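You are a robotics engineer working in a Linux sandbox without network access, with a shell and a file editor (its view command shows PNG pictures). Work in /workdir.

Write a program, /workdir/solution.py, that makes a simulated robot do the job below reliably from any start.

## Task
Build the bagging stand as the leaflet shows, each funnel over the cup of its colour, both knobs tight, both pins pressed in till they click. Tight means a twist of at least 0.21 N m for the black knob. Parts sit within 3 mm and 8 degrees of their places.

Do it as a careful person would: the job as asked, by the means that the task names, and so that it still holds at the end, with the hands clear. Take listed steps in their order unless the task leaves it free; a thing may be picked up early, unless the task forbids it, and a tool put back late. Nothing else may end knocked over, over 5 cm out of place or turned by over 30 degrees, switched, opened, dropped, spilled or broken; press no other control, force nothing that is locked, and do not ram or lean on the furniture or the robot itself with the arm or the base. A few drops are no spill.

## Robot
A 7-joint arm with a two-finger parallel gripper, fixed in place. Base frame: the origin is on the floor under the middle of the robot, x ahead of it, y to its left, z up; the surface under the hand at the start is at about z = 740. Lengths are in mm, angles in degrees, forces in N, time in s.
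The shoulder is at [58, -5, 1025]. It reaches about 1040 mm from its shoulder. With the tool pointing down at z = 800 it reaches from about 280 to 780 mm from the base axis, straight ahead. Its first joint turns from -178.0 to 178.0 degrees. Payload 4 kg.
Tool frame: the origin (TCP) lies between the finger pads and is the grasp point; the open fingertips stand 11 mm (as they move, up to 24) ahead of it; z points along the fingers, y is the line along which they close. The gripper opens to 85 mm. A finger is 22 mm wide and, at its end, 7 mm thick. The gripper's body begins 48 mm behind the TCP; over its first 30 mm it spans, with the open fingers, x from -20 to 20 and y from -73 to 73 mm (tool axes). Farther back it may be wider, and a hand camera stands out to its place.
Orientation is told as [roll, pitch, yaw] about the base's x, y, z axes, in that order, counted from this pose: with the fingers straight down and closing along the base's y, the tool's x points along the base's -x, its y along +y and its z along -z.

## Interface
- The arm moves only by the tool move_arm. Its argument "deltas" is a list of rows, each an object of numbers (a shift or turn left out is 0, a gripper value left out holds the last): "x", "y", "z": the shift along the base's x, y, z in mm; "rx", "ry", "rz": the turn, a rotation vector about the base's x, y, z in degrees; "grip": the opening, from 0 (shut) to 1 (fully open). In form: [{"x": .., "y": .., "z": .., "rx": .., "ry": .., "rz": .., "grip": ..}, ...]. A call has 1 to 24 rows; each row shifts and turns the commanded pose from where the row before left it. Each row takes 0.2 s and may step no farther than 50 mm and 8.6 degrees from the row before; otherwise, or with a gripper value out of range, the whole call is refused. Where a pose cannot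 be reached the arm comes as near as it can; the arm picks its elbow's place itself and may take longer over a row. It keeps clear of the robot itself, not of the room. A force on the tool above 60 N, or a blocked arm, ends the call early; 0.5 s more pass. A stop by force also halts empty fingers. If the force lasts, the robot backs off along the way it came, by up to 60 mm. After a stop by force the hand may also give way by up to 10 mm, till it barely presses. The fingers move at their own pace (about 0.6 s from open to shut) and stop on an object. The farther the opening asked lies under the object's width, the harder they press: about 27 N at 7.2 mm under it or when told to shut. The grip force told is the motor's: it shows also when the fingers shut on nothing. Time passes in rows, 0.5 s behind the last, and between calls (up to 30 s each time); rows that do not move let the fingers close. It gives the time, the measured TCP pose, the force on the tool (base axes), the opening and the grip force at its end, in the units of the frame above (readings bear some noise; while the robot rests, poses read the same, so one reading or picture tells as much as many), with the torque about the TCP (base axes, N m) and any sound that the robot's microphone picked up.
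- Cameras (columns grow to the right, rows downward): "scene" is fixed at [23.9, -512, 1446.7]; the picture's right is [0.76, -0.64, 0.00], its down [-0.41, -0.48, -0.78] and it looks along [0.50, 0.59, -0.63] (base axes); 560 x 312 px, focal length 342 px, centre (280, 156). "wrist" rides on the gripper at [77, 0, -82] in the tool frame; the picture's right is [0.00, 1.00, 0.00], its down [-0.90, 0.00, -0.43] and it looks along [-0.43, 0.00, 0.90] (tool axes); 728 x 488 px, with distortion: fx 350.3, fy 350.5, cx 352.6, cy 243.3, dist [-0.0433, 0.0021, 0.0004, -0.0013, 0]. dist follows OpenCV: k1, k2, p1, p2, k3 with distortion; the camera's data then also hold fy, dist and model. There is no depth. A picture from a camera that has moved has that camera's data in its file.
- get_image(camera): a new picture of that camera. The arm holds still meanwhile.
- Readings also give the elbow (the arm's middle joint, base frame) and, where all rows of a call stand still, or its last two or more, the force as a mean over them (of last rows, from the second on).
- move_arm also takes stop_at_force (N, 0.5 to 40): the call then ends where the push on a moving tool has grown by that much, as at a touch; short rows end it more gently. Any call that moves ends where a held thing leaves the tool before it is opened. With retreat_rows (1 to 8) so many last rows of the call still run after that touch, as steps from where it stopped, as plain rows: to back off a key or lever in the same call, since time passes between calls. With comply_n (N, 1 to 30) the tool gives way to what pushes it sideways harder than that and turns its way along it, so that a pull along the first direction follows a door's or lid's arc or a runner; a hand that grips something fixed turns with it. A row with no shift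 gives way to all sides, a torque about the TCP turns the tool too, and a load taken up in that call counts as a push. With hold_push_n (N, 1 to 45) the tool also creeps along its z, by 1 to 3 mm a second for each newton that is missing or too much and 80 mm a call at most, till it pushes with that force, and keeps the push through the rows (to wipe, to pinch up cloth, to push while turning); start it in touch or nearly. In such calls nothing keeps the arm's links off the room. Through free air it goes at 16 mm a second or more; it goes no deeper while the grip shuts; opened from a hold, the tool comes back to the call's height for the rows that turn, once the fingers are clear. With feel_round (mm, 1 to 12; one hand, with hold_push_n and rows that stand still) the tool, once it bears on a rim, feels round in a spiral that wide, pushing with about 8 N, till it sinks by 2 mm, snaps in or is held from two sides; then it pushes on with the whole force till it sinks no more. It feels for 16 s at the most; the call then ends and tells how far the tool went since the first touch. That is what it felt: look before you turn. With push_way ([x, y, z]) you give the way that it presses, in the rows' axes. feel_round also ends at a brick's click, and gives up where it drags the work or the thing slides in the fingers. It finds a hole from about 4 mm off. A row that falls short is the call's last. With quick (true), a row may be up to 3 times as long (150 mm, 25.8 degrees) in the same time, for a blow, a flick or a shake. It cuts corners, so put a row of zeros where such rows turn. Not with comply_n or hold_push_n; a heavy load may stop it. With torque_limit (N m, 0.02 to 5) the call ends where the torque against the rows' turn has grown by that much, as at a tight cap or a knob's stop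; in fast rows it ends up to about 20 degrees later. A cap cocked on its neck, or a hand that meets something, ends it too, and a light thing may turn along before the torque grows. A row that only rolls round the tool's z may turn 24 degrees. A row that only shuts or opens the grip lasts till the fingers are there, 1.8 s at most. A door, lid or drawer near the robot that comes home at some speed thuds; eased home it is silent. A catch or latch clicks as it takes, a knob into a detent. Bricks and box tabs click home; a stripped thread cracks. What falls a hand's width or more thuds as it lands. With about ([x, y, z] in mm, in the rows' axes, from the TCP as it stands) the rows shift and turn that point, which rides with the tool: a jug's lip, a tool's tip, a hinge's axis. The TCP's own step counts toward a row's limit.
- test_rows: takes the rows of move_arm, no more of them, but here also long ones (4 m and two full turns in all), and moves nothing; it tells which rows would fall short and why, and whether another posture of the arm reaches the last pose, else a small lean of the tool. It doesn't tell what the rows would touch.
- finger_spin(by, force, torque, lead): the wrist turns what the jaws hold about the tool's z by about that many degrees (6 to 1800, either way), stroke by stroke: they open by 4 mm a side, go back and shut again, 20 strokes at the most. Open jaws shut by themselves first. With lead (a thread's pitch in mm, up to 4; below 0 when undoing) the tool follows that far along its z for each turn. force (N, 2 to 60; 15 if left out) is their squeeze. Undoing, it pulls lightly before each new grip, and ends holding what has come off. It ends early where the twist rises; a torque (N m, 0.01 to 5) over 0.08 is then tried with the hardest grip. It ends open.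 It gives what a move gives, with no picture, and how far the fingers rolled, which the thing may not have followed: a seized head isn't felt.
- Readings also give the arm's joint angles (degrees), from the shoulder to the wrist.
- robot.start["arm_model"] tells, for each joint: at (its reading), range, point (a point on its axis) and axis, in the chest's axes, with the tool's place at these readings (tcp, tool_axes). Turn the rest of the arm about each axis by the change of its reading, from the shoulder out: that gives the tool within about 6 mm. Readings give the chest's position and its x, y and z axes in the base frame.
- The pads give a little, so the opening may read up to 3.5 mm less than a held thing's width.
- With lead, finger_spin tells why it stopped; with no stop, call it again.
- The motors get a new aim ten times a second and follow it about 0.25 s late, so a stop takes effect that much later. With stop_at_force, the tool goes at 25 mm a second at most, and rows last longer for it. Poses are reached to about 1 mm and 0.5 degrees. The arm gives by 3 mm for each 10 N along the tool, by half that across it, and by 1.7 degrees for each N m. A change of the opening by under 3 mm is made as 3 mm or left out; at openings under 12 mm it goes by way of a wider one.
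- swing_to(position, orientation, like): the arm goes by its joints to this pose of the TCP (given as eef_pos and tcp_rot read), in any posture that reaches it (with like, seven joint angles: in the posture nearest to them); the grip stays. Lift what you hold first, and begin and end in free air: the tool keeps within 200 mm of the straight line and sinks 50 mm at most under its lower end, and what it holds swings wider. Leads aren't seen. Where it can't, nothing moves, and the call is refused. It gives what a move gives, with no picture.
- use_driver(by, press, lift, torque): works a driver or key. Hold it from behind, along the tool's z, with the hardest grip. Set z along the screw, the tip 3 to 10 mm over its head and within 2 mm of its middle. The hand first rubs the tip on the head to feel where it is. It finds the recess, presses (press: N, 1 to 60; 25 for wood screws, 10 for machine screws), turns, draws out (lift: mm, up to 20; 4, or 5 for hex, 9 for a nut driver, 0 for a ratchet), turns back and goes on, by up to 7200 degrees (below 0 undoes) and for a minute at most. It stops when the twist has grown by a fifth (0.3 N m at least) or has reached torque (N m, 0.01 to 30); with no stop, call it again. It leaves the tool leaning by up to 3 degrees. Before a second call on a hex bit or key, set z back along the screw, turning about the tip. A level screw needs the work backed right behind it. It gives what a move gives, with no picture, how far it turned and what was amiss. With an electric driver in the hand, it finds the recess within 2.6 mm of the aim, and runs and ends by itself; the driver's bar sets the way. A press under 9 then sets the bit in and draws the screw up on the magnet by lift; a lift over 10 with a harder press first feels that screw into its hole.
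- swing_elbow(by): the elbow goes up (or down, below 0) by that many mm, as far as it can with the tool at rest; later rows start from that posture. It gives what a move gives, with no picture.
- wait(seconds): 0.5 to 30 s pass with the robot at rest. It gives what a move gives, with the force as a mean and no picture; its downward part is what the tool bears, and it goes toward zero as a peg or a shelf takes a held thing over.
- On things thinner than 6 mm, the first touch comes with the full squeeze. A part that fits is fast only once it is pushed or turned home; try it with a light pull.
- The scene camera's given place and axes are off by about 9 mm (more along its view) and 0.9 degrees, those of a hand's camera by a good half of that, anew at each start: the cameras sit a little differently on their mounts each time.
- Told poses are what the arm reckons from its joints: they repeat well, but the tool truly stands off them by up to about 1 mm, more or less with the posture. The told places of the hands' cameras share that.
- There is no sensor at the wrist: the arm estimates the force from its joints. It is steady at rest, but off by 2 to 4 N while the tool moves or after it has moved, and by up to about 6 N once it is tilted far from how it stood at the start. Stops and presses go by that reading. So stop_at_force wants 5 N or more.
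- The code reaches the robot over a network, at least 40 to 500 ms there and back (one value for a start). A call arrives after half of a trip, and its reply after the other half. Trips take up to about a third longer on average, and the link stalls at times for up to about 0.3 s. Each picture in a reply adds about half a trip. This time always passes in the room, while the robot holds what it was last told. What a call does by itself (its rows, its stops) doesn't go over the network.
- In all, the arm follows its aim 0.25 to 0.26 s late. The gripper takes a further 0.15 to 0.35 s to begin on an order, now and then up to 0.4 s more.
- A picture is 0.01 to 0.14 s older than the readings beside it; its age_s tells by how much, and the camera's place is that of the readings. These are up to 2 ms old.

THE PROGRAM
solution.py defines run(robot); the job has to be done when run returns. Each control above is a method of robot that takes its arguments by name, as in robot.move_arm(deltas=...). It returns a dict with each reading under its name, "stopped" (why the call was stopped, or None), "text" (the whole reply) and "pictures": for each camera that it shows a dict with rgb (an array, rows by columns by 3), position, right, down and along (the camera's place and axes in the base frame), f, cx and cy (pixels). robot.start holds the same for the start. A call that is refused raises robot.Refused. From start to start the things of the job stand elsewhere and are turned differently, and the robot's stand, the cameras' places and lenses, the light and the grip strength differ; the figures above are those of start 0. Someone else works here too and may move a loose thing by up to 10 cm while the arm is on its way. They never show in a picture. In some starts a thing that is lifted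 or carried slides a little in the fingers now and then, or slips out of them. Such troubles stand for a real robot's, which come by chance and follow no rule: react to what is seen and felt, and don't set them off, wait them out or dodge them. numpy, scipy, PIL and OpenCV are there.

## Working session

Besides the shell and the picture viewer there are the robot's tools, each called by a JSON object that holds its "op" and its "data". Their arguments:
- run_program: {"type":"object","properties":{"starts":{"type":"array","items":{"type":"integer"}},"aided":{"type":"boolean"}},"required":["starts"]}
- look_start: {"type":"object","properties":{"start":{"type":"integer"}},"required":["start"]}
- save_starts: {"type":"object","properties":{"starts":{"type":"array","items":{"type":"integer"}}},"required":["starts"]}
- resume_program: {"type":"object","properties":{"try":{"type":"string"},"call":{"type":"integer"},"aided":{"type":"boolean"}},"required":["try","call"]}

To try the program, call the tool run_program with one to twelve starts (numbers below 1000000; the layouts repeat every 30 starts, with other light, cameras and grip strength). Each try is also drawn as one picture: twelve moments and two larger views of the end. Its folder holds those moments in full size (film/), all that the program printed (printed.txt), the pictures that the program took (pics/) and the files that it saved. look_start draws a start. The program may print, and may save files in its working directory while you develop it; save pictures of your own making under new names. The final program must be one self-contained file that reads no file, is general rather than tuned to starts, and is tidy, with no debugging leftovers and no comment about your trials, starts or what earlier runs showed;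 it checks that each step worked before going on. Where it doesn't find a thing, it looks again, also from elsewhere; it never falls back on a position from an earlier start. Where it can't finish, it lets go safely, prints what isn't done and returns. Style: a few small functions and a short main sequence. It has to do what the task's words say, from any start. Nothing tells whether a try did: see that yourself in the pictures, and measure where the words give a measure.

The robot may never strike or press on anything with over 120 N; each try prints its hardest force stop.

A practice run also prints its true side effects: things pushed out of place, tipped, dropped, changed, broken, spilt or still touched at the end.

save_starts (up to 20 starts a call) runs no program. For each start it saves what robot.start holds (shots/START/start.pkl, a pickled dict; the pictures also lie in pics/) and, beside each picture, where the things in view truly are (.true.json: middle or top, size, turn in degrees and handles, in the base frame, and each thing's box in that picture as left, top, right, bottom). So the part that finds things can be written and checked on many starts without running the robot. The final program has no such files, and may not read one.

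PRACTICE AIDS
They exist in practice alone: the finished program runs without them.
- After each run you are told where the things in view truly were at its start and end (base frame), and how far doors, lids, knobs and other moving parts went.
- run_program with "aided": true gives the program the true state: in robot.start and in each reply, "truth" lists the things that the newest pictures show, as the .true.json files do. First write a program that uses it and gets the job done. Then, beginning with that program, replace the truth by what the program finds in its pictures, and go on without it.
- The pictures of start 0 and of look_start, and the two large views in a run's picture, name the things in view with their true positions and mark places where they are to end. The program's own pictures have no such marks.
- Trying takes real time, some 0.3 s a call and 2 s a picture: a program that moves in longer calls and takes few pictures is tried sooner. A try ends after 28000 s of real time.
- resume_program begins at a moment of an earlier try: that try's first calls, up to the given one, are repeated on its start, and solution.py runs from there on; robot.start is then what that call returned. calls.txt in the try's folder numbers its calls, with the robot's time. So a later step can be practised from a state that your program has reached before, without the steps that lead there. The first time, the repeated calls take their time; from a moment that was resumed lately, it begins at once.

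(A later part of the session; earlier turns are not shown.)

```bash
cd /workdir && cat dev/src/80_work.py
```

```text
# ---------------------------------------------------------------- taking a part

def tilt_of(part):
    tilt = angle_between(part.pose[:3, 2], Z)
    return min(tilt, 180 - tilt) if KINDS[part.shape].reversible else tilt


def settled(part, bench):
    """A part that stands about upright or lies about level, set exactly so on what bears it."""
    axis = part.pose[:3, 2]
    aim = axis * (1, 1, 0) if part.shape in (PIN, TUBE, CUP) and abs(axis[2]) < 0.7 else axis * Z
    if angle_between(axis, aim) > {BRIDGE: 1.2, PAD: 2.5, CUP: 3.5, FUNNEL: 3.5, KNOB: 3.5}.get(part.shape, 7):
        return part
    rotation, others = turn_onto(axis, aim) @ part.pose[:3, :3], bench.known(part)
    lifts = np.arange(16, -16.1, -0.25) if part.shape is PIN and aim[2] else np.arange(6, -4.1, -0.25)
    levels = [replace(part, pose=pose(part.place + lift * Z, rotation)) for lift in lifts]
    gaps = np.minimum([gap_under(level, others) for level in levels], 0)
    sunk = np.flatnonzero(gaps < gaps[0] - 0.3)
    return levels[max(sunk[0] - 2, 0)] if len(sunk) else part


def locate(arm, bench, template, seat):
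    """The part's pose; one that is not known, or not plainly upright, is looked at first."""
    stored = [] if template.pose is None else [bench.board @ template.pose]
    template = replace(template, hints=[*stored, bench.base @ seat])
    part = bench.parts.get(template.name)
    if part and part.checked:
        return part
    if not part or tilt_of(part) > 8 or part.score < 0.55:
        before, part = part, settled(inspect(arm, bench, part or search(arm, bench, template)), bench)
        if part.shape is PIN:
            same_way = before.pose[:3, 2] @ part.pose[:3, 2] if before else 0
            part = part if same_way > 0.7 else flipped(part) if same_way < -0.7 else point_first(arm, bench, part)
    bench.parts[part.name] = replace(settled(part, bench), checked=True)
    return bench.parts[part.name]


def confirm(arm, bench, part):
    """Checks from just above the part that it is still there. Gives its pose as seen from here."""
    view = arm.look()
    slack = 0.3 if abs(tilt_of(part) - (90 if part.shape is PIN else 0)) < 0.1 else 2
    seen = refit_along(part, np.eye(3), [view], bench.known(part), (3, 3, 0.15, slack, slack, 3), (7, 5, 3, 2, 2))
    if seen.score < FOUND:
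        loose = refit_along(part, np.eye(3), [view], bench.known(part), (4, 4, 2, 3, 3, 5), (12, 9, 7, 5, 3, 2, 2))
        seen = loose if loose.score > 0.55 else seen
    log("confirm", part.name, seen.score, seen.place - part.place, difference(seen.pose, part.pose)[1], true_error(arm, seen))  # dbg
    if seen.score < (0.28 if part.shape is PIN else FOUND):
        bench.lose(part)
        raise Trouble(f"the {part.name} is not where it was")
    if part.shape is CUP and mouth_first(seen, [view]) is not seen:
        bench.parts[part.name] = flipped(seen)
        raise Trouble(f"the {part.name} lies the other way round")
    return seen


def carried_along(tool, before, after):
    """A tool pose that follows a part's change of pose, but for any spin of a round part."""
    change = after.pose[:3, :3] @ before.pose[:3, :3].T
    if isinstance(before.shape, Lathe):
        change = turn_onto(before.pose[:3, 2], after.pose[:3, 2])
    return pose(after.place, change) @ pose(-before.place) @ tool


def holds(arm):
    return arm.held is not None and -4.5 < arm.width - arm.span < 2.5


def check_hold(arm):
    if not holds(arm):
        raise Trouble(f"the {arm.held.name} is not in the fingers")


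def pick(arm, bench, part, plan):
    travel(arm, within_reach(drawn_back(45)(plan.pick)), bench.obstacles(), plan.opening)
    seen = confirm(arm, bench, part)
    bench.parts[part.name], grasp = seen, carried_along(plan.pick, part, seen)
    arm.trim(drawn_back(40)(grasp))
    if not arm.follow([drawn_back(d)(grasp) for d in (*range(35, 4, -5), 3, 1.5, 0)], stop_at_force=10) and difference(arm.tool, grasp)[0] > 3:
        arm.go(drawn_back(45)(arm.tool))
        bench.lose(seen)
        raise Trouble(f"the fingers met something over the {part.name}")
    if part.shape is PIN and room_for(raised(-1.5)(grasp), hand_skin(round(plan.opening)), bench.known(part), 1) < 0:
        lower(arm, grasp, range(-1, -6, -1), 7)
    arm.grip(0)
    arm.held, arm.span = bench.parts.pop(part.name).moved(inv(arm.tool)), plan.grasp.width
    arm.held = arm.held.moved(pose(-arm.held.place * Y))
    check_hold(arm)
    arm.follow([raised(height)(arm.aim) for height in (2, 6, 14, 25)])
    check_hold(arm)


# ---------------------------------------------------------------- setting it in

def see_held(arm, bench, view):
    """Measures how the part sits in the fingers; it may have slid or swivelled. Tells whether it was made out."""
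    def from_guess(part, slide=0, swivel=0):
        pinch = view.tool @ pose((fingertip(arm.span) - 7) * Z)
        guess = part.moved(pinch @ pose(slide, turn(swivel * Y)) @ inv(pinch))
        spread = 2, 1, 0.7, 0.1, 0.7 if part.shape is PIN else 3, 0.3
        return refit_along(guess, view.tool[:3, :3], [view], bench.known(), spread, (8, 6, 4, 3, 2, 2))

    held = arm.held.moved(view.tool)
    seen = from_guess(held)
    if seen.score < (0.7 if seen.shape in (TUBE, CUP) else 0.5) and seen.shape is not PIN:
        slips = [((x, 0, z), swivel) for x in (-4, 0, 4) for z in (0, 6) for swivel in (-15, 0, 15)]
        slips += [((0, 0, z), side * swivel) for z in (0, 5) for side in (-1, 1) for swivel in (27, 39, 51)]
        slips += [(-sunk * view.tool[2, :3], 0) for sunk in (8, 14, 20, 26, 32)]
        tries = sorted([from_guess(held, *slip) for slip in slips], key=lambda thing: -thing.score)
        tries = [from_guess(thing, z * Z, swivel) for thing in tries[:2] for z in (-3, 0, 3) for swivel in (-6, 0, 6)]
        seen = max([seen, *tries], key=lambda thing: thing.score + 0.15 * (thing is seen))
    log("held", seen.score, seen.moved(inv(view.tool)).place - arm.held.place, turn_of(seen.moved(inv(view.tool)).pose[:3, :3] @ arm.held.pose[:3, :3].T), true_error(arm, seen))  # dbg
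    if seen.score > 0.42:
        arm.held = seen.moved(inv(view.tool))
    return seen.score > FOUND or seen.shape is PIN


def see_stand(arm, bench, views):
    """Measures anew where the board lies, and the base on it."""
    others = [*bench.parts.values(), *([arm.held.moved(arm.tool)] if arm.held else [])]
    landmarks = FITTINGS + [thing.moved(inv(bench.board) @ bench.base) for thing in STAND]
    board, score = fit(views, landmarks, bench.board, (3, 3, 0.3, 0.002, 0.002, 0.3), (7, 5, 3, 2, 2), others)
    log("board", score, (inv(bench.board) @ board)[:3, 3], turn_of((inv(bench.board) @ board)[:3, :3]))  # dbg
    if score > 0.3:
        bench.move_board(board)
    base, score = fit(views, STAND, bench.base, (1, 1, 0.002, 0.002, 0.002, 0.3), (7, 5, 3, 2, 2), others)
    if score < 0.45:
        pushed = fit(views, STAND, bench.base, (5, 5, 0.002, 0.002, 0.002, 2), (24, 16, 10, 7, 5, 3, 2, 2), others)
        base, score = pushed if pushed[1] > 0.6 else (base, score)
    log("base", score, apply(inv(bench.board) @ base, (0, 55, 0))[:2] - (0, 55), turn_of((inv(bench.board) @ base)[:3, :3])[2])  # dbg
    if score > 0.38:
        bench.move_base(base)


def tool_for(arm, goal):
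    """The nearest tool pose that has the held part at the goal."""
    part = arm.held.moved(arm.tool)
    if isinstance(part.shape, Lathe):
        axis = part.pose[:3, 2] * np.sign(part.pose[:3, 2] @ goal[:3, 2])
        there = pose(goal[:3, 3], turn_onto(axis, goal[:3, 2]) @ part.pose[:3, :3])
    else:
        there = min((goal @ way for way in symmetries(part.shape)), key=lambda end: difference(end, part.pose)[1])
    return there @ inv(arm.held.pose)


def line_up(arm, bench, seat, height, must_see):
    """Holds the part that high over its seat, by what one picture shows of both. Gives the tool's pose at the seat."""
    for _ in range(3):
        check_hold(arm)
        view = arm.look()
        if not see_held(arm, bench, view) and must_see:
            raise Trouble(f"the {arm.held.name} does not sit in the fingers as it should")
        see_stand(arm, bench, [view])
        home = tool_for(arm, bench.base @ seat)
        if room_for(home, hand_skin(round(arm.width)), bench.obstacles(), 3) < -2.5:
            raise Trouble(f"the {arm.held.name} has shifted in the fingers")
        shift, angle = difference(raised(height)(home), arm.tool)
        arm.trim(raised(height)(home))
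        if shift < 2.5 and angle < 2.5:
            break
    return home


def lower(arm, home, heights, force=8):
    """Goes straight down through the heights over a pose till something resists. Gives the height reached."""
    arm.follow([raised(height)(home) for height in heights if height < height_over(arm, home)], stop_at_force=force)
    return height_over(arm, home)


def height_over(arm, home):
    return arm.tool[2, 3] - home[2, 3]


def feel_in(arm, home, push, enough):
    """Pushes on and, unless the part sinks to that height, feels round for the opening. Gives the seat as felt."""
    for feeling in ({}, {"feel_round": 3}):
        if height_over(arm, home) > enough:
            arm.follow([arm.aim] * 5, hold_push_n=push, push_way=[0, 0, -1], **feeling)
            arm.aim = arm.tool
            log("felt", feeling, height_over(arm, home), arm.reply.get("the tool went since the first touch"))  # dbg
    drift = (arm.tool[:3, 3] - home[:3, 3]) * (1, 1, 0)
    if norm(drift) > 6.5:
        raise Trouble(f"the {arm.held.name} has slid off beside its seat")
    return pose(drift) @ home


def slide_on(arm, home, entry):
    """Lowers a loose-fitting part onto its seat. Tells whether it got there, or well down a rod."""
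    heights = sorted({*range(entry - 4, entry + 4), *range(3, entry, 4), *range(-3, 3)}, reverse=True)
    for force in (8, 13, 16, 16):
        height = lower(arm, home, heights, force)
        log("lowered to", height)  # dbg
        if height < 2.5:
            return True
        home = feel_in(arm, home, 10, max(height - 3.5, 2.5))
        if height_over(arm, home) > max(height - 2, 2.5):
            break
    return entry - height_over(arm, home) > 55


def rolled(axis, tool, angles):
    """The tool's poses when turned clockwise by these angles about an upright axis through a point."""
    return [pose(axis, turn(-angle * Z)) @ pose(-axis) @ tool for angle in angles]


def start_thread(arm, home, entry):
    """Sets a knob on its rod and gives it a first turn under a light push."""
    if lower(arm, home, range(entry + 8, -1, -1), 6) > entry + 3:
        home = feel_in(arm, home, 8, entry + 3)
    log("knob touches at", height_over(arm, home))  # dbg
    if height_over(arm, home) > entry + 3:
        return False
    arm.follow(rolled((home @ arm.held.pose)[:3, 3], arm.aim, range(8, 97, 8)), hold_push_n=6, push_way=[0, 0, -1])
    arm.aim = arm.tool
    return True


def press_in(arm, home, entry):
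    """Starts a pin in its hole and presses it down, as hard as the fingers can hold it, till it clicks."""
    if lower(arm, home, range(entry + 6, 0, -1), 6) > entry - 3:
        home = feel_in(arm, home, 8, entry - 3)
    if height_over(arm, home) > entry - 3:
        return CLICK in arm.heard
    for depth in (2, 6, 11):
        if CLICK not in arm.heard:
            lower(arm, home, range(entry, -depth - 1, -1), 24)
    log("pressed", arm.heard, height_over(arm, home))  # dbg
    return True


def let_go(arm, bench, rise):
    """Opens a little and leaves straight up."""
    check_hold(arm)
    part = replace(arm.held.moved(arm.tool), checked=False)
    arm.grip(arm.span + RELEASE)
    bench.parts[part.name], arm.held = part, None
    bench.last_seen.pop(part.name, None)
    arm.follow([within_reach(raised(height)(arm.aim)) for height in (4, 12, *np.linspace(24, rise, 1 + int(rise / 30)))])


def set_down(arm, bench, place, goal):
    """Leaves the part on a free spot, to take it anew."""
    travel(arm, raised(25)(place), bench.obstacles())
    check_hold(arm)
    made_out = see_held(arm, bench, arm.look())
    home = tool_for(arm, goal)
    arm.go(raised(15 if made_out else 25)(home))
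    height = lower(arm, home, (*range(24, 3, -3), *range(3, -7, -1)), 6)
    if height > 4 and arm.held.shape is PIN and goal[2, 2] > 0.9:
        height = height_over(arm, feel_in(arm, home, 8, 4))
    log("set down at", height)  # dbg
    if height > 4 and made_out and holds(arm):
        bench.uneven.append(goal[:3, 3])
        raise Trouble(f"the {arm.held.name} met something where it was to be set down")
    let_go(arm, bench, 45)


def set_in(arm, bench, plan, seat, must_see):
    """Takes the held part to its seat and leaves it there."""
    shape = arm.held.shape
    entry, insert = KINDS[shape].entry, {KNOB: start_thread, PIN: press_in}.get(shape, slide_on)
    travel(arm, within_reach(raised(entry + 28)(plan.place)), bench.obstacles())
    for _ in range(3):
        home = line_up(arm, bench, canted(seat, shape), entry + 10, must_see)
        if insert(arm, home, entry):
            return let_go(arm, bench, max(entry + 10, 45))
        arm.go(raised(entry + 10 - height_over(arm, home))(arm.tool))
    raise Trouble(f"the {arm.held.name} did not go in")


def free_hand(arm, bench):
    """Puts what the hand holds on a free spot."""
    for tilt in (0, 90):
        obstacles, grasp = bench.obstacles(), Grasp(inv(arm.held.pose), arm.span)
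        _, place = placing(arm.held, free_spots(arm.held, [tilt], bench, obstacles), obstacles)(grasp)
        if place is not None:
            return set_down(arm, bench, place, place @ arm.held.pose)
    put_down_here(arm, bench)


def put_down_here(arm, bench):
    lower(arm, arm.tool, range(-4, -400, -4), 6)
    let_go(arm, bench, 60)


def back_off(arm, bench):
    """Draws back after a mishap, and notes if the part has left the fingers."""
    if arm.held and not holds(arm):
        bench.lose(arm.held.moved(arm.tool))
        arm.held = None
        arm.grip(max(arm.span, arm.width) + RELEASE)
    arm.go(within_reach(raised(40)(arm.tool)))


# ---------------------------------------------------------------- making fast and checking

STROKE, PITCH, TORQUE, CLICK = 288, 1.25, 0.33, "snap"


def tighten(arm, bench, knob, seat):
    """Runs a started knob down stroke by stroke and then tightens it. Tells whether it took the torque."""
    def stroke_start():
        axis = (bench.base @ seat)[:3, 3]
        facing = np.degrees(np.arctan2(axis[1], axis[0])) + 180 + STROKE / 2
        return axis, pose(axis + (fingertip(width) - 1) * Z, turn(facing * Z) @ TOOL_DOWN)

    width, tight = 2 * KNOB.half[0], False
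    travel(arm, raised(45)(stroke_start()[1]), bench.obstacles(), width + 12, bearable=0.2)
    see_stand(arm, bench, [arm.look()])
    axis, start = stroke_start()
    arm.trim(raised(30)(start))
    if lower(arm, start, range(27, -1, -3)) > 3:
        raise Trouble(f"the fingers met something over the {knob.name}")
    for _ in range(12):
        arm.grip(0)
        if abs(arm.width - width) > 4:
            break
        free = arm.follow(rolled(axis, start, range(24, STROKE + 1, 24)), torque_limit=0.24)
        log("stroke", free, arm.reply["ft_torque"])  # dbg
        arm.grip(width + 12)
        if not free:
            arm.roll_to(rolled(axis, start, [STROKE / 4])[0])
            arm.command("finger_spin", by=40, torque=TORQUE, lead=PITCH)
            log(arm.text.replace("\n", "|"))  # dbg
            tight = "twist" in (arm.stopped or "")
            if tight:
                break
        arm.roll_to(start)
    arm.grip(width + 12)
    arm.go(raised(45)(arm.aim))
    return tight


def press_again(arm, bench, pin, seat):
    """Grips a started pin anew and presses it down till it clicks. One that bears this without a click is upside down."""
    if CLICK in arm.heard:
        return True
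    home = replace(pin, pose=bench.base @ seat, checked=True)
    plan = plan_move(home, lambda grasp: (0, grasp.tool), bench.obstacles(pin))
    if not plan:
        raise Trouble(f"found no way to press the {pin.name}")
    travel(arm, raised(50)(plan.pick), bench.obstacles(), plan.opening)
    arm.trim(raised(45)(plan.pick))
    for height in (9, 3):
        arm.go(raised(max(height_over(arm, plan.pick), height))(plan.pick))
        lower(arm, plan.pick, range(height + 32, height - 1, -4))
        arm.grip(0)
        gripped = abs(arm.width - plan.grasp.width) < 2
        lower(arm, plan.pick, range(height, -12, -1), 24)
        log("pressed again", gripped, arm.heard, height_over(arm, plan.pick))  # dbg
        arm.grip(plan.opening)
        if CLICK in arm.heard or not gripped:
            break
    arm.go(raised(50)(plan.pick))
    if gripped and CLICK not in arm.heard:
        bench.parts[pin.name] = flipped(home)
        raise Trouble(f"the {pin.name} does not click and is taken to be upside down")
    return CLICK in arm.heard


def is_near(part, seat, play=0):
    """Whether a part sits on its seat, or up to that much above it."""
    way = part.place - seat[:3, 3]
    angles = [difference(part.pose, seat @ turned)[1] for turned in symmetries(part.shape)]
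    angle = tilt_of(part) if isinstance(part.shape, Lathe) else min(angles)
    return norm(way - np.clip(way[2], -play / 2, play) * Z) < 2.8 + play / 8 and angle < 6 + play / 2


def is_seated(arm, bench, name, seat):
    """Looks whether the part sits where it should: from where the hand is and, in doubt, from other sides."""
    def shows_in(views):
        see_stand(arm, bench, views)
        part = bench.parts[name]
        seen = refit_along(part, np.eye(3), views, bench.known(part), (1, 1, 0.5, 0.4, 0.4, 0.4), (4, 3, 2, 2))
        log("seated?", name, seen.score, seen.place - part.place, tilt_of(seen), true_error(arm, part))  # dbg
        return seen.score > 0.42 and norm(seen.place - part.place) < 2.8 and tilt_of(seen) < 6

    bench.parts[name] = replace(bench.parts[name], pose=bench.base @ seat)
    return shows_in([arm.look()]) or shows_in(views_round(arm, bench, bench.parts[name].place, 200, 90))


def bring(arm, bench, part, seat, tried):
    """Takes a part to its seat. One that is awkward to take is only stood up elsewhere; tells which it was."""
    plan, direct = plan_part(part, bench.base @ seat, bench, tried)
    tried.append(plan.grasp)
    log("plan", part.name, direct, plan.cost, plan.opening, "leans", angle_between(plan.pick[:3, 2], -Z), angle_between(plan.place[:3, 2], -Z))  # dbg
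    pick(arm, bench, part, plan)
    arm.heard = ""
    if direct:
        set_in(arm, bench, plan, seat, must_see=len(tried) < 3)
    else:
        set_down(arm, bench, plan.place, plan.goal)
    tried.pop()
    return direct


def install(arm, bench, template, seat):
    """One step of the leaflet; after a mishap the part is found and taken again."""
    arm.heard, tried, make_fast = "", [], {KNOB: tighten, PIN: press_again}.get(template.shape)
    for _ in range(14):
        try:
            if arm.held:
                free_hand(arm, bench)
            part = locate(arm, bench, template, seat)
            home = is_near(part, bench.base @ seat)
            started = make_fast and is_near(part, bench.base @ seat, KINDS[part.shape].entry)
            if not (home or started or bring(arm, bench, part, seat, tried)):
                continue
            if template.shape is KNOB and OPTIONS.get("fast"): arm.look(); log("started knob", true_error(arm, bench.parts[part.name])); return  # dbg
            if (not make_fast or make_fast(arm, bench, part, seat)) and (home or is_seated(arm, bench, part.name, seat)):
                return
            bench.lose(bench.parts[part.name])
            raise Trouble(f"the {part.name} is not home")
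        except (Trouble, ValueError, cv2.error) as trouble:
            print(f"{trouble}; trying again")
            log("TROUBLE", trouble, "" if isinstance(trouble, Trouble) else traceback.format_exc())  # dbg
            back_off(arm, bench)
    for put_away in (free_hand, put_down_here):
        with suppress(Trouble):
            if arm.held:
                put_away(arm, bench)
    raise Trouble(f"the {template.name} could not be fitted")


# ---------------------------------------------------------------- the job

def leaflet_steps(colours):
    """The parts in the leaflet's order, each with its seat in the base's frame."""
    sides = list(zip(("left", "right"), ROD_X))
    bottoms = ([(f"{colour} cup", x, ROW_Y, BASE_TOP - 12) for colour, x in zip(colours, SEAT_X)]
               + [(f"{side} tube", x, ROW_Y, BASE_TOP) for side, x in sides]
               + [("bridge", 0, ROW_Y, BASE_TOP + 70)]
               + [(f"{side} washer", x, ROW_Y, BRIDGE_TOP) for side, x in sides]
               + [(f"{side} knob", x, ROW_Y, BRIDGE_TOP + 8) for side, x in sides]
               + [(f"{colour} funnel", x, ROW_Y, BRIDGE_TOP - 20) for colour, x in zip(colours, SEAT_X)]
               + [(f"{which} pin", PIN_X, y, BASE_TOP - 12) for which, y in zip(("far", "near"), PIN_Y)]
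               + [("pad", PIN_X + 60, np.mean(PIN_Y), BASE_TOP), ("keeper", PIN_X, np.mean(PIN_Y), BASE_TOP + 11)])
    parts = {part.name: part for part in KIT + STORED}
    return [(parts[name], pose((x, y, z + parts[name].shape.half[2]), turn(90 * (name == "keeper") * Z)))
            for name, x, y, z in bottoms]
```

```bash
cd /workdir && cat dev/src/40_find.py
```

```text
# ---------------------------------------------------------------- finding things

def neutral_colours(view):
    """The picture as hue, saturation and brightness, with its grey surfaces made neutral and 1 bright."""
    pixels = view.smooth[::4, ::4].reshape(-1, 3)
    grey = pixels[(pixels.min(1) > 0.68 * pixels.max(1)) & (pixels.min(1) > 80)]
    return cv2.cvtColor(view.smooth / np.median(np.r_[grey, [[160] * 3]], 0).astype(np.float32), cv2.COLOR_RGB2HSV)


def disc(radius, inner=0):
    radii = np.hypot(*np.mgrid[-int(radius):int(radius) + 1, -int(radius):int(radius) + 1])
    return ((radii >= inner) & (radii <= radius)).astype(np.uint8)


def washer_mask(saturation, brightness, scale):
    """A white washer may look like the table; what marks it is a dark spot in a pale ring (scale: pixels per mm)."""
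    shade, face = cv2.GaussianBlur(np.log(brightness + 0.1), (0, 0), scale), disc(8.2 * scale, 6.8 * scale)
    around = cv2.erode(shade, face)
    spots = (around - shade) * (around > -0.75) * (cv2.filter2D(saturation, -1, face / face.sum()) < 0.22)
    middles = (spots == cv2.dilate(spots, disc(16 * scale))) * np.clip((spots - 0.04) / 0.12, 0, 1)
    return cv2.dilate(middles, disc(11 * scale))


@lru_cache(maxsize=24)
def colour_masks(view):
    hue, saturation, brightness = np.moveaxis(neutral_colours(view), 2, 0)

    def tinted(middle, spread, least):
        return (abs(wrap(hue - middle)) < spread) & (saturation > least)

    fingers = np.zeros(hue.shape, np.uint8)
    for part in view.hand:
        cv2.fillConvexPoly(fingers, cv2.convexHull(view.project(part.corners).astype(np.int32)), 1)
    glare = view.smooth[..., :2].min(2) > 246
    yellow = ndimage.binary_dilation(tinted(50, 14, 0.48), iterations=12, mask=glare & tinted(60, 25, 0.14))
    masks = dict(red=tinted(-4, 19, 0.48), yellow=yellow, blue=tinted(228, 24, 0.28), green=tinted(138, 40, 0.2),
                 wood=tinted(28, 12, 0.17), glare=glare,
                 black=np.clip((0.62 - brightness) / 0.2, 0, 1) * (saturation < 0.35),
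                 white=washer_mask(saturation, brightness, view.focal[0] / (view.eye[2] - TABLE_Z - BOARD_TOP)))
    free = 1 - cv2.dilate(fingers, np.ones((11, 11)))
    return {colour: (255.0 * mask * free).astype(np.uint8) for colour, mask in dict(masks, free=1).items()}


def colour_at(view, colour, points):
    """Whether the picture shows the colour at these points of the base frame."""
    pixels = view.project(points).astype(np.float32)
    flat = np.pad(pixels.reshape(-1, 2), ((0, -(pixels.size // 2) % 1024), (0, 0))).reshape(-1, 1024, 2)
    return sample(colour_masks(view)[colour], flat).ravel()[:pixels.size // 2].reshape(pixels.shape[:-1]) / 255


def find_board(views):
    """Matches the outline of the board's bare wood with the views. Gives its pose and how well it matches."""
    cell = 5
    x, y = np.meshgrid(np.arange(-300, 1200, cell), np.arange(-800, 1000, cell))
    ground = np.stack([x, y, np.full(x.shape, TABLE_Z + BOARD_TOP)], -1)
    votes = sum(2 * colour_at(view, "wood", ground) - colour_at(view, "free", ground) for view in views)
    around = np.stack([*np.meshgrid(*[np.arange(-450, 451, cell)] * 2), np.full((181, 181), 15)], -1)
    best = (0, None)
    for yaw in range(0, 360, 3):
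        points = around @ turn(yaw * Z)
        outside = BOARD.distance(points - 10 * Z)
        wood = (outside < 0) & (BASE.distance(points) > 0)
        pattern = (2.0 * wood - (outside < 35)).astype(np.float32)
        match = cv2.filter2D(np.clip(votes, -1, 1), -1, pattern, borderType=cv2.BORDER_CONSTANT) / abs(pattern).sum()
        if match.max() > best[0]:
            best = (match.max(), pose(ground.reshape(-1, 3)[match.argmax()] - BOARD_TOP * Z, turn(yaw * Z)))
    return best[1], best[0]


def slants(image):
    """An image's edges, all about equally strong, as vectors at twice the angle of their normals."""
    dx, dy = [cv2.Sobel(image, -1, *order, scale=1 / 8) for order in ((1, 0), (0, 1))]
    slant = np.dstack([(dx * dx - dy * dy).sum(2), 2 * (dx * dy).sum(2)])
    return slant / (norm(slant, axis=2, keepdims=True) + 20)


def slants_along(tangents):
    x, y = tangents[..., 0], tangents[..., 1]
    return np.stack([y * y - x * x, -2 * x * y], -1)


def slide_search(views, thing, frame, ranges):
    """Slides the frame that carries a thing over x, y and yaw ranges, to where its edges show best."""
    shifts = np.array([(x, y, 0) for x in ranges[0] for y in ranges[1]], float)
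    scores = np.zeros((len(ranges[2]), len(shifts)))
    for view in views:
        edges = thing.shape.edges(thing.moved(frame).local(view.eye))
        edges = edges[np.linspace(0, len(edges) - 1, 150).astype(int)]
        slant = cv2.GaussianBlur(slants(view.smooth) * (colour_masks(view)["free"][..., None] > 0), (0, 0), 2)
        for row, yaw in zip(scores, ranges[2]):
            placed = frame @ pose(rotation=turn(yaw * Z)) @ thing.pose
            points = apply(placed, edges[:, :3])
            wanted = slants_along(unit(view.project(apply(placed, edges[:, :3] + edges[:, 3:])) - view.project(points)))
            row += (sample(slant, view.project(points + (shifts @ frame[:3, :3].T)[:, None])) * wanted).sum((1, 2))
    yaw, shift = np.unravel_index(scores.argmax(), scores.shape)
    start = frame @ pose(shifts[shift], turn(ranges[2][yaw] * Z))
    return fit(views, [thing], start, (8, 8, 1, 0.1, 0.1, 4), (6, 4, 3, 2, 2))


def find_leaflet(views, board):
    ranges = np.arange(-120, 121, 4), np.arange(-50, 51, 3), np.arange(-12, 12.1, 1)
    return slide_search(views, LEAFLET, board @ pose((0, 215, 0)), ranges)


def read_colour_order(views, leaflet):
    """The funnels' colours from left to right in the leaflet's picture from above."""
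    def shown(order):
        return sum(colour_at(view, colour, apply(leaflet, spot)).sum()
                   for view in views for colour, spot in zip(order, FUNNELS_ON_LEAFLET))
    return max(itertools.permutations(("blue", "yellow", "red")), key=shown)


@lru_cache(maxsize=None)
def attitudes(shape):
    """The ways in which a part may be turned as it lies about."""
    if isinstance(shape, Block):
        return [turn(yaw * Z) @ turn(pitch * Y) @ turn(roll * X)
                for yaw in range(0, 180, 12) for pitch in (0, -18, 18) for roll in (0, -25, 25, 90)]
    if shape is WASHER:
        return [np.eye(3)] + [turn(yaw * Z) @ turn(42 * Y) for yaw in range(0, 360, 45)]
    tilts = (0, 18, 36, 54, 72, 90) + (() if shape in (TUBE, PIN) else (110, 135, 180))
    return [turn(yaw * Z) @ turn(tilt * Y) for tilt in tilts
            for yaw in np.linspace(0, 360, 1 + int(23 * np.sin(np.radians(tilt))), endpoint=False)]


def masking(colour):
    """What may show in place of this colour where a thing of it is."""
    return {"red", "yellow", "blue", "green", "glare" if colour == "yellow" else colour} - {colour}


class Space:
    """A grid of points in the board's frame; tells how well each agrees with a colour in the views."""
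    CELL = 3

    def __init__(self, views, board, low, high, blockers, false_leads):
        self.views, self.board, self.low, self.high, self.blockers = views, board, low, high, blockers
        self.false_leads = false_leads
        axes = [np.arange(a, b, self.CELL, dtype=np.float32) for a, b in zip(low, high)]
        layers = np.stack(np.meshgrid(*axes, indexing="ij"), -1)
        self.points = np.array([apply(board, layer).astype(np.float32) for layer in layers])
        self.pixels = [np.array([view.project(layer.reshape(-1, 3)).round().astype(np.int16) for layer in self.points])
                       for view in views]

    def holds(self, point):
        inside = apply(inv(self.board), point)
        return (self.low < inside).all() and (inside < self.high).all()

    def floor(self, cell):
        """A level grid over it, in the board's frame."""
        x, y = np.meshgrid(*[np.arange(a, b, cell) for a, b in zip(self.low[:2], self.high[:2])])
        return np.stack([x, y, 0 * x], -1)

    def views_of(self, spot):
        return [view for view in self.views if colour_at(view, "free", spot[None])[0] > 0.5]

    def doubts(self, thing):
        """How often a find at that place has come to nothing."""
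        return sum(norm(thing.place - lead) < 15 for lead in self.false_leads)

    def merit(self, thing):
        return thing.score * 0.5 ** self.doubts(thing)

    @lru_cache(maxsize=1)
    def agreement(self, colour):
        hits = sum(cv2.remap(colour_masks(view)[colour], pixels, None, cv2.INTER_NEAREST) / np.float32(255)
                   for view, pixels in zip(self.views, self.pixels))
        hits = hits.reshape(self.points.shape[:3])
        likely = hits > 1
        points, seen = self.points[likely], 0.3
        for view in self.views if len(points) else ():
            hidden = np.any([thing.hides(points, view.eye) for thing in self.blockers], 0)
            hit = colour_at(view, colour, points)
            others = sum(colour_at(view, other, points) for other in masking(colour))
            hits[likely] -= hit * hidden
            seen = seen + np.maximum(colour_at(view, "free", points) - 0.7 * others, hit) * ~hidden
        hits[likely] /= seen
        return hits * likely

    def spots(self, shape, colour, known):
        """The cells where the middle of such a part may be: in that colour, near a support, and on no other part."""
        core = ndimage.uniform_filter(self.agreement(colour), max(3, int(1.2 * shape.half.min() / self.CELL) | 1))
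        cells = np.argwhere(core > 0.4)
        points = self.points[tuple(cells.T)]
        gaps = np.array([thing.distance(points) for thing in known])
        free = (gaps > 0.5 * shape.half.min()).all(0)
        free &= gaps[[thing.name != "leaflet" for thing in known]].min(0) < shape.half.max() + 6
        for thing in known:
            level = abs(thing.local(points * (1, 1, 0) + thing.place * Z))
            apart = (level > thing.shape.half + 0.7 * shape.half.min()).any(1) | (abs(points - thing.place)[:, 2] > 70)
            free &= apart | (thing.colour != colour)
        return cells[free][np.argsort(-core[tuple(cells[free].T)])[:5000]]

    def guesses(self, shape, colour, known):
        """For each spot of that colour, the poses that keep most of the shape inside it."""
        cells = self.spots(shape, colour, known)
        skin = shape.rims[np.linspace(0, len(shape.rims) - 1, 70).astype(int), :3]
        skin = np.r_[skin * (1 - 1.5 / shape.half), skin[::3] * (0.8, 0.8, 0.3)]
        padded, turns = np.pad(self.agreement(colour), 16), attitudes(shape)
        strides = np.array(padded.strides) // padded.itemsize
        cover = np.array([padded.ravel()[((cells + 16) @ strides)[:, None]
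                                         + np.round(skin @ way.T / self.CELL).astype(int) @ strides].mean(1)
                          for way in turns])
        while cover.size and cover.max() > 0.3:
            apart = norm((cells - cells[cover.max(0).argmax()])[:, :2], axis=1) * self.CELL
            near = apart < 4 + 0.7 * shape.half.max()
            local, cells_near = cover[:, near], cells[near]
            ranked = sorted({0, *np.argsort(-local.max(1))[:8]})
            yield [pose(self.points[tuple(cells_near[local[k].argmax()])], self.board[:3, :3] @ turns[k]) for k in ranked]
            cover, cells = cover[:, ~near], cells[~near]


def unexplained(view, known):
    """A mask of the picture without the hand and without the edges of known things."""
    mask = colour_masks(view)["free"].copy()
    for thing in known:
        edges = apply_to_edges(thing.pose, thing.shape.edges(thing.local(view.eye)))
        edges = edges[view.frames(view.project(edges[:, :3]), -30) & ~thing.hides(edges[:, :3], view.eye)]
        ends = edges[:, None, :3] + edges[:, None, 3:] * [[-1], [1]] * max(2, thing.shape.half.max() / 24)
        cv2.polylines(mask, view.project(ends).round().astype(np.int32), False, 0, 5)
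    return mask


def peaks(match):
    """The flat indices of a map's highest few peaks."""
    found = np.flatnonzero((match == cv2.dilate(match, np.ones((15, 15)))) & (match > 0))
    return found[np.argsort(-match.flat[found])[:8]]


def upright_guesses(space, known):
    """The poses in which the flanks of a pin that stands on the base, the board or the table show."""
    feet, match, seen = space.floor(1.5), 0, 0.7
    for support in (BOARD, BASE):
        feet[(abs(support.local(feet)) < support.shape.half)[..., :2].all(-1), 2] = support.bounds[1][2]
    feet = apply(space.board, feet)
    for view in space.views:
        slant = cv2.GaussianBlur(slants(view.smooth) * (unexplained(view, known) > 250)[..., None], (0, 0), 2)
        foot, top = view.project(feet), view.project(feet + 50 * Z)
        flanks = sum(sample(slant, foot + share * (top - foot)) for share in np.linspace(0.1, 0.9, 7))
        match = match + (flanks * slants_along(unit(top - foot))).sum(-1)
        seen = seen + (sample(colour_masks(view)["free"], foot) > 250)
    return [[pose(feet.reshape(-1, 3)[k] + PIN.half[2] * Z)] for k in peaks(match / seen)]


def outline_guesses(space, shape, known):
    """For a part that its colour does not give away: the poses, with its axis level or flat, where its outline shows."""
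    flat, cell = (turn(90 * Y), 1.5) if isinstance(shape, Lathe) else (np.eye(3), 2.5)
    outline = apply_to_edges(pose(rotation=flat), shape.edges(1000 * flat[2]))
    middles = np.array([top for top in (0, BOARD_TOP, BASE_TOP, BRIDGE_TOP) if top < space.high[2]]) - outline[:, 2].min()
    outline, reach = outline[outline[:, 2] > -0.5], int(norm(shape.half) / cell) + 2
    grid, masks, found = space.floor(cell), [unexplained(view, known) for view in space.views], []
    for middle in middles:
        ground, slant, seen = apply(space.board, grid + (middle + np.percentile(outline[:, 2], 30)) * Z), 0, 0.7
        for view, mask in zip(space.views, masks):
            pixels = view.project(ground)
            slant = slant + slants(sample(view.smooth, pixels)) * (sample(mask, pixels) > 250)[..., None]
            seen = seen + (sample(colour_masks(view)["free"], pixels) > 250)[..., None]
        slant = cv2.GaussianBlur(slant / seen, (0, 0), 0.8)
        open_air = space.blockers[0].distance(apply(space.board, grid + middle * Z)) > shape.half.min()
        if middle > BRIDGE_TOP:
            open_air &= (abs(grid - ROW_Y * Y) < BRIDGE.half).all(-1)
        for yaw in np.arange(0, 360 if shape is PAD else 180, 200 / reach):
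            edges, pattern = apply_to_edges(pose(rotation=turn(yaw * Z)), outline), np.zeros((2 * reach + 1,) * 2 + (2,))
            np.add.at(pattern, tuple((edges[:, 1::-1] / cell + reach).round().astype(int).T), slants_along(edges[:, 3:]))
            match = sum(cv2.filter2D(slant[..., k], -1, pattern[..., k]) for k in (0, 1)) * open_air
            found += [(match.flat[k], space.board @ pose(grid.reshape(-1, 3)[k] + middle * Z, turn(yaw * Z) @ flat))
                      for k in peaks(match)]
    poses = [guess for _, guess in sorted(found, key=lambda option: -option[0])]
    while poses:
        near = [norm((guess - poses[0])[:2, 3]) < 15 for guess in poses]
        yield list(itertools.compress(poses, near))[:4]
        poses = list(itertools.compress(poses, np.logical_not(near)))


def colour_share(thing, views, others):
    """How much of a thing shows in its colour."""
    points, hits, seen = apply(thing.pose, thing.shape.rims[:, :3] * (1 - 1.5 / thing.shape.half)), 0, 10
    for view in views:
        shown = ~np.any([other.hides(points, view.eye) for other in others], 0)
        masked = sum(colour_at(view, other, points) for other in masking(thing.colour))
        hit = colour_at(view, thing.colour, points)
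        hits += hit @ shown
        seen += np.maximum(colour_at(view, "free", points) - 0.7 * masked, hit) @ (0.4 + 0.6 * shown)
    return (hits / seen) ** (0.6 if thing.shape in (WASHER, TUBE) else 1)


def gap_under(thing, others):
    points = thing.skin(2) if thing.shape is PIN else apply(thing.pose, thing.shape.rims[:, :3])
    return min(other.distance(points).min() for other in others)


def strip(view, pin, lengths, breadths):
    """The colours of the picture on a grid along and across a pin."""
    along = pin.pose[:3, 2]
    across = unit(np.cross(along, view.eye - pin.place))
    return sample(view.smooth, view.project(pin.place + np.outer(lengths, along)[:, None] + np.outer(breadths, across)))


def gleam(pin, views):
    """From 0.5 to 1: how plainly a bright line runs along a pin, which tells it from its shadow."""
    ridges = [0]
    for view in views:
        profile = np.median(strip(view, pin, np.arange(-20, 21), np.arange(-3.5, 3.6, 0.5)), 0).mean(1)
        flanks = np.maximum(np.minimum.accumulate(profile), np.minimum.accumulate(profile[::-1])[::-1])
        ridges.append((profile - flanks)[4:-4].max() / (profile.mean() + 10))
    return 0.5 + 0.5 * min(np.mean(sorted(ridges)[len(ridges) // 2:]) / 0.05, 1)


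def evidence(thing, views, others):
    """How much of the pictures a fitted thing explains: edges that show count for it, the others against it."""
    likely = 0.8 if thing.pose[2, 2] < -0.5 and thing.shape is not KEEPER else 1
    score = thing.score * (gleam(thing, views) if thing.shape is PIN else 1)
    return likely * (score - 0.25) * sum(len(visible_edges(view, [thing], others)) for view in views)


def flipped(part):
    """The part in the other attitude that has much the same outline."""
    return replace(part, pose=part.pose @ pose(rotation=turn((90 if part.shape is KEEPER else 180) * X)))


def mouth_first(cup, views):
    """The cup with its z out of its mouth: the end that looks much darker inside than on its rim."""
    def hollowness(end):
        rings = apply(end.pose, [ring(radius, CUP.half[2], 24)[:, :3] for radius in (19.5, 15, 12, 8, 4)])
        facing = [view for view in views if angle_between(view.eye - rings[0].mean(0), end.pose[:3, 2]) < 70
                  and colour_at(view, "free", rings).mean() > 0.8]
        shades = [np.log(sample(view.smooth, view.project(rings)).max(2) + 10) for view in facing]
        log("hollow", [round(float(np.median(s[0]) - np.percentile(s[1:], 20)), 2) for s in shades]) if 50 < tilt_of(end) < 130 and end.score > .5 and len(views) == 5 else 0  # dbg
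        return sum(np.median(shade[0]) - np.percentile(shade[1:], 20) - 0.43 for shade in shades)

    return max((cup, flipped(cup)), key=hollowness)


def best_fit(part, guesses, views, others):
    """Fits the part from each guess, then tries the best one turned, slid along, flipped, higher and lower."""
    def best_of(starts, reaches):
        tries = [refit(replace(part, pose=start), views, others, reaches=reaches) for start in starts]
        return max(tries, key=lambda thing: evidence(thing, views, others))

    close = any(norm(view.eye - guesses[0][:3, 3]) < 280 for view in views)
    best = best_of(guesses, (9, 7, 5, 4, 3) if close else (5, 4, 3))
    if close and part.shape in (KNOB, WASHER) and best.score < 0.7:
        ways = [turn(yaw * Z) @ turn(tilt * Y) for tilt in (35, 80) for yaw in range(0, 360, 60)]
        best = best_of([best.pose] + [pose(best.place, way) for way in ways], (9, 7, 5, 4, 3))
    if part.shape is PIN:
        aside = unit(np.cross(best.pose[:3, 2], Z) + 0.01 * X)
        best = best_of([pose(step * aside) @ start for start in (best.pose, guesses[0]) for step in (0, -3, 3, -6, 6)],
                       (3, 3, 2))
    if part.shape in (KEEPER, TUBE, PIN):
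        length = np.eye(3)[part.shape.half.argmax()]
        best = best_of([best.pose @ pose(slide * length) for slide in (0, -7, 7, -14, 14)],
                       (3, 3, 2) if part.shape is PIN else (6, 4, 3))
    lifts = 0, 5, -5, -np.clip(gap_under(best, others), -12, 12)
    best = best_of([pose(lift * Z) @ end.pose for lift in lifts for end in (best, flipped(best))], (4, 3, 2, 2))
    return mouth_first(best, views) if part.shape is CUP else best


def bar_contrast(view, pin):
    """How much a pin stands out: from any blend of what lies on its two sides and, if it lies, from what is past its ends."""
    past_one, one, other, past_other = [strip(view, pin, np.arange(a, a + 10), np.arange(-6, 6.1, 0.5)).mean(0)
                                        for a in (-39, -20, 11, 30)]
    profile, inside = (one + other) / 2, slice(7, 18)
    blends = np.linspace(profile[0], profile[-1], 20)[:, None]
    contrasts = [norm(profile[inside] - blends, axis=2).min(0).max()]
    if abs(pin.pose[2, 2]) < 0.9:
        contrasts += [norm((one - past_one)[inside], axis=1).mean(), norm((other - past_other)[inside], axis=1).mean()]
    return min(contrasts) / (norm(profile, axis=1).mean() + 1)


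def tip_contrast(view, pin):
    """How much shows just past the shoulder at a pin's upper end, where a point would be."""
    band = strip(view, pin, np.arange(19, 34, 0.2), np.arange(-2, 2.1, 0.25))
    shoulder = norm(band[3:-22] - band[:-25], axis=2).mean(1).argmax() + 2
    tip = band[shoulder:, 4:-4]
    return norm(tip[4:7].mean(0) - tip[14:19].mean(0), axis=1).mean()


def standing_out(thing, views, others):
    """How sure it is that a thing's edges are its own: enough show, round no other colour, and they end with it."""
    sure = min(sum(len(visible_edges(view, [thing], others)) for view in views) / 110, 1)
    inside = apply(thing.pose, np.outer(range(-14, 15), Z) if thing.shape is PIN else thing.shape.rims[:, :3] * 0.8)
    foreign = ("yellow", "green", "red", "blue") if thing.shape is PIN else ("wood",)
    sure *= 1 - sum(colour_at(view, colour, inside).mean() for view in views for colour in foreign) / max(len(views), 1)
    if thing.shape is PIN and views:
        bar = np.median([bar_contrast(view, thing) for view in views]); BARS.append((thing, bar, sure))  # dbg
        sure *= min(np.median([bar_contrast(view, thing) for view in views]) / 0.08, 1)
        sure *= gleam(thing, views) if abs(thing.pose[2, 2]) < 0.9 else 1
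    if thing.shape is WASHER:
        along = unit(np.cross(thing.pose[:3, 2], Z))
        beyond = [thing.moved(pose(end * thing.shape.half.max() * along)) for end in (-2, 2)]
        running_on = max(refit(copy, views, [], [0.3] * 6, [2]).score for copy in beyond)
        sure *= np.clip(1.5 - 1.5 * running_on / (thing.score + 0.01), 0, 1)
    return sure


def best_spot(space, part, known, spots, likeness):
    """The best fit of a part among the first few spots, or None."""
    found = []
    for guesses in itertools.islice(spots, 10):
        spot = guesses[0][:3, 3]
        views = space.views_of(spot)
        others = [thing for thing in known if thing.distance(spot) < 90 + part.shape.half.max()]
        best = best_fit(part, guesses + [hint for hint in part.hints if norm(hint[:3, 3] - spot) < 25], views, others)
        gap = gap_under(best, [thing for thing in others if thing.name != "leaflet"])
        resting = np.exp(-(max(abs(gap) - (7 if part.shape is PAD else 4), 0) / 6) ** 2)
        found.append(replace(best, score=best.score * resting * likeness(best, views, others) * (len(views) > 1)))
        log("   spot", found[-1].score, best.score, apply(inv(space.board), best.place), tilt_of(best)) if VERBOSE else 0  # dbg
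        if space.merit(found[-1]) > 0.62:
            break
    return max(found, key=space.merit, default=None)


def find_part(space, part, known):
    """The best match for a part: at its hints, or where its colour or outline shows and no known thing is. Or None."""
    def promise(guesses):
        views = space.views_of(guesses[0][:3, 3])
        rough = [refit(replace(part, pose=guess), views, [], reaches=(4, 3, 2)) for guess in guesses[:2]]
        return max(space.merit(thing) * standing_out(thing, views, []) for thing in rough)

    hinted, found = [[hint] for hint in part.hints if space.holds(hint[:3, 3])], None
    if part.colour:
        spots = [*itertools.islice(space.guesses(part.shape, part.colour, known), 10 - len(hinted)), *hinted]
        found = best_spot(space, part, known, spots, colour_share)
    if not part.colour or part.shape is WASHER and not (found and space.merit(found) > 0.42):
        outlines = (guesses for guesses in outline_guesses(space, part.shape, known)
                    if part.colour or (inv(space.board) @ guesses[0])[0, 3] < BOARD.shape.half[0] + 30)
        if part.shape is PIN:
            outlines = sorted([*itertools.islice(outlines, 50), *upright_guesses(space, known)], key=promise, reverse=True)
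        options = [found, best_spot(space, part, known, itertools.chain(hinted, outlines), standing_out)]
        found = max(filter(None, options), key=space.merit, default=None)
    return found
```

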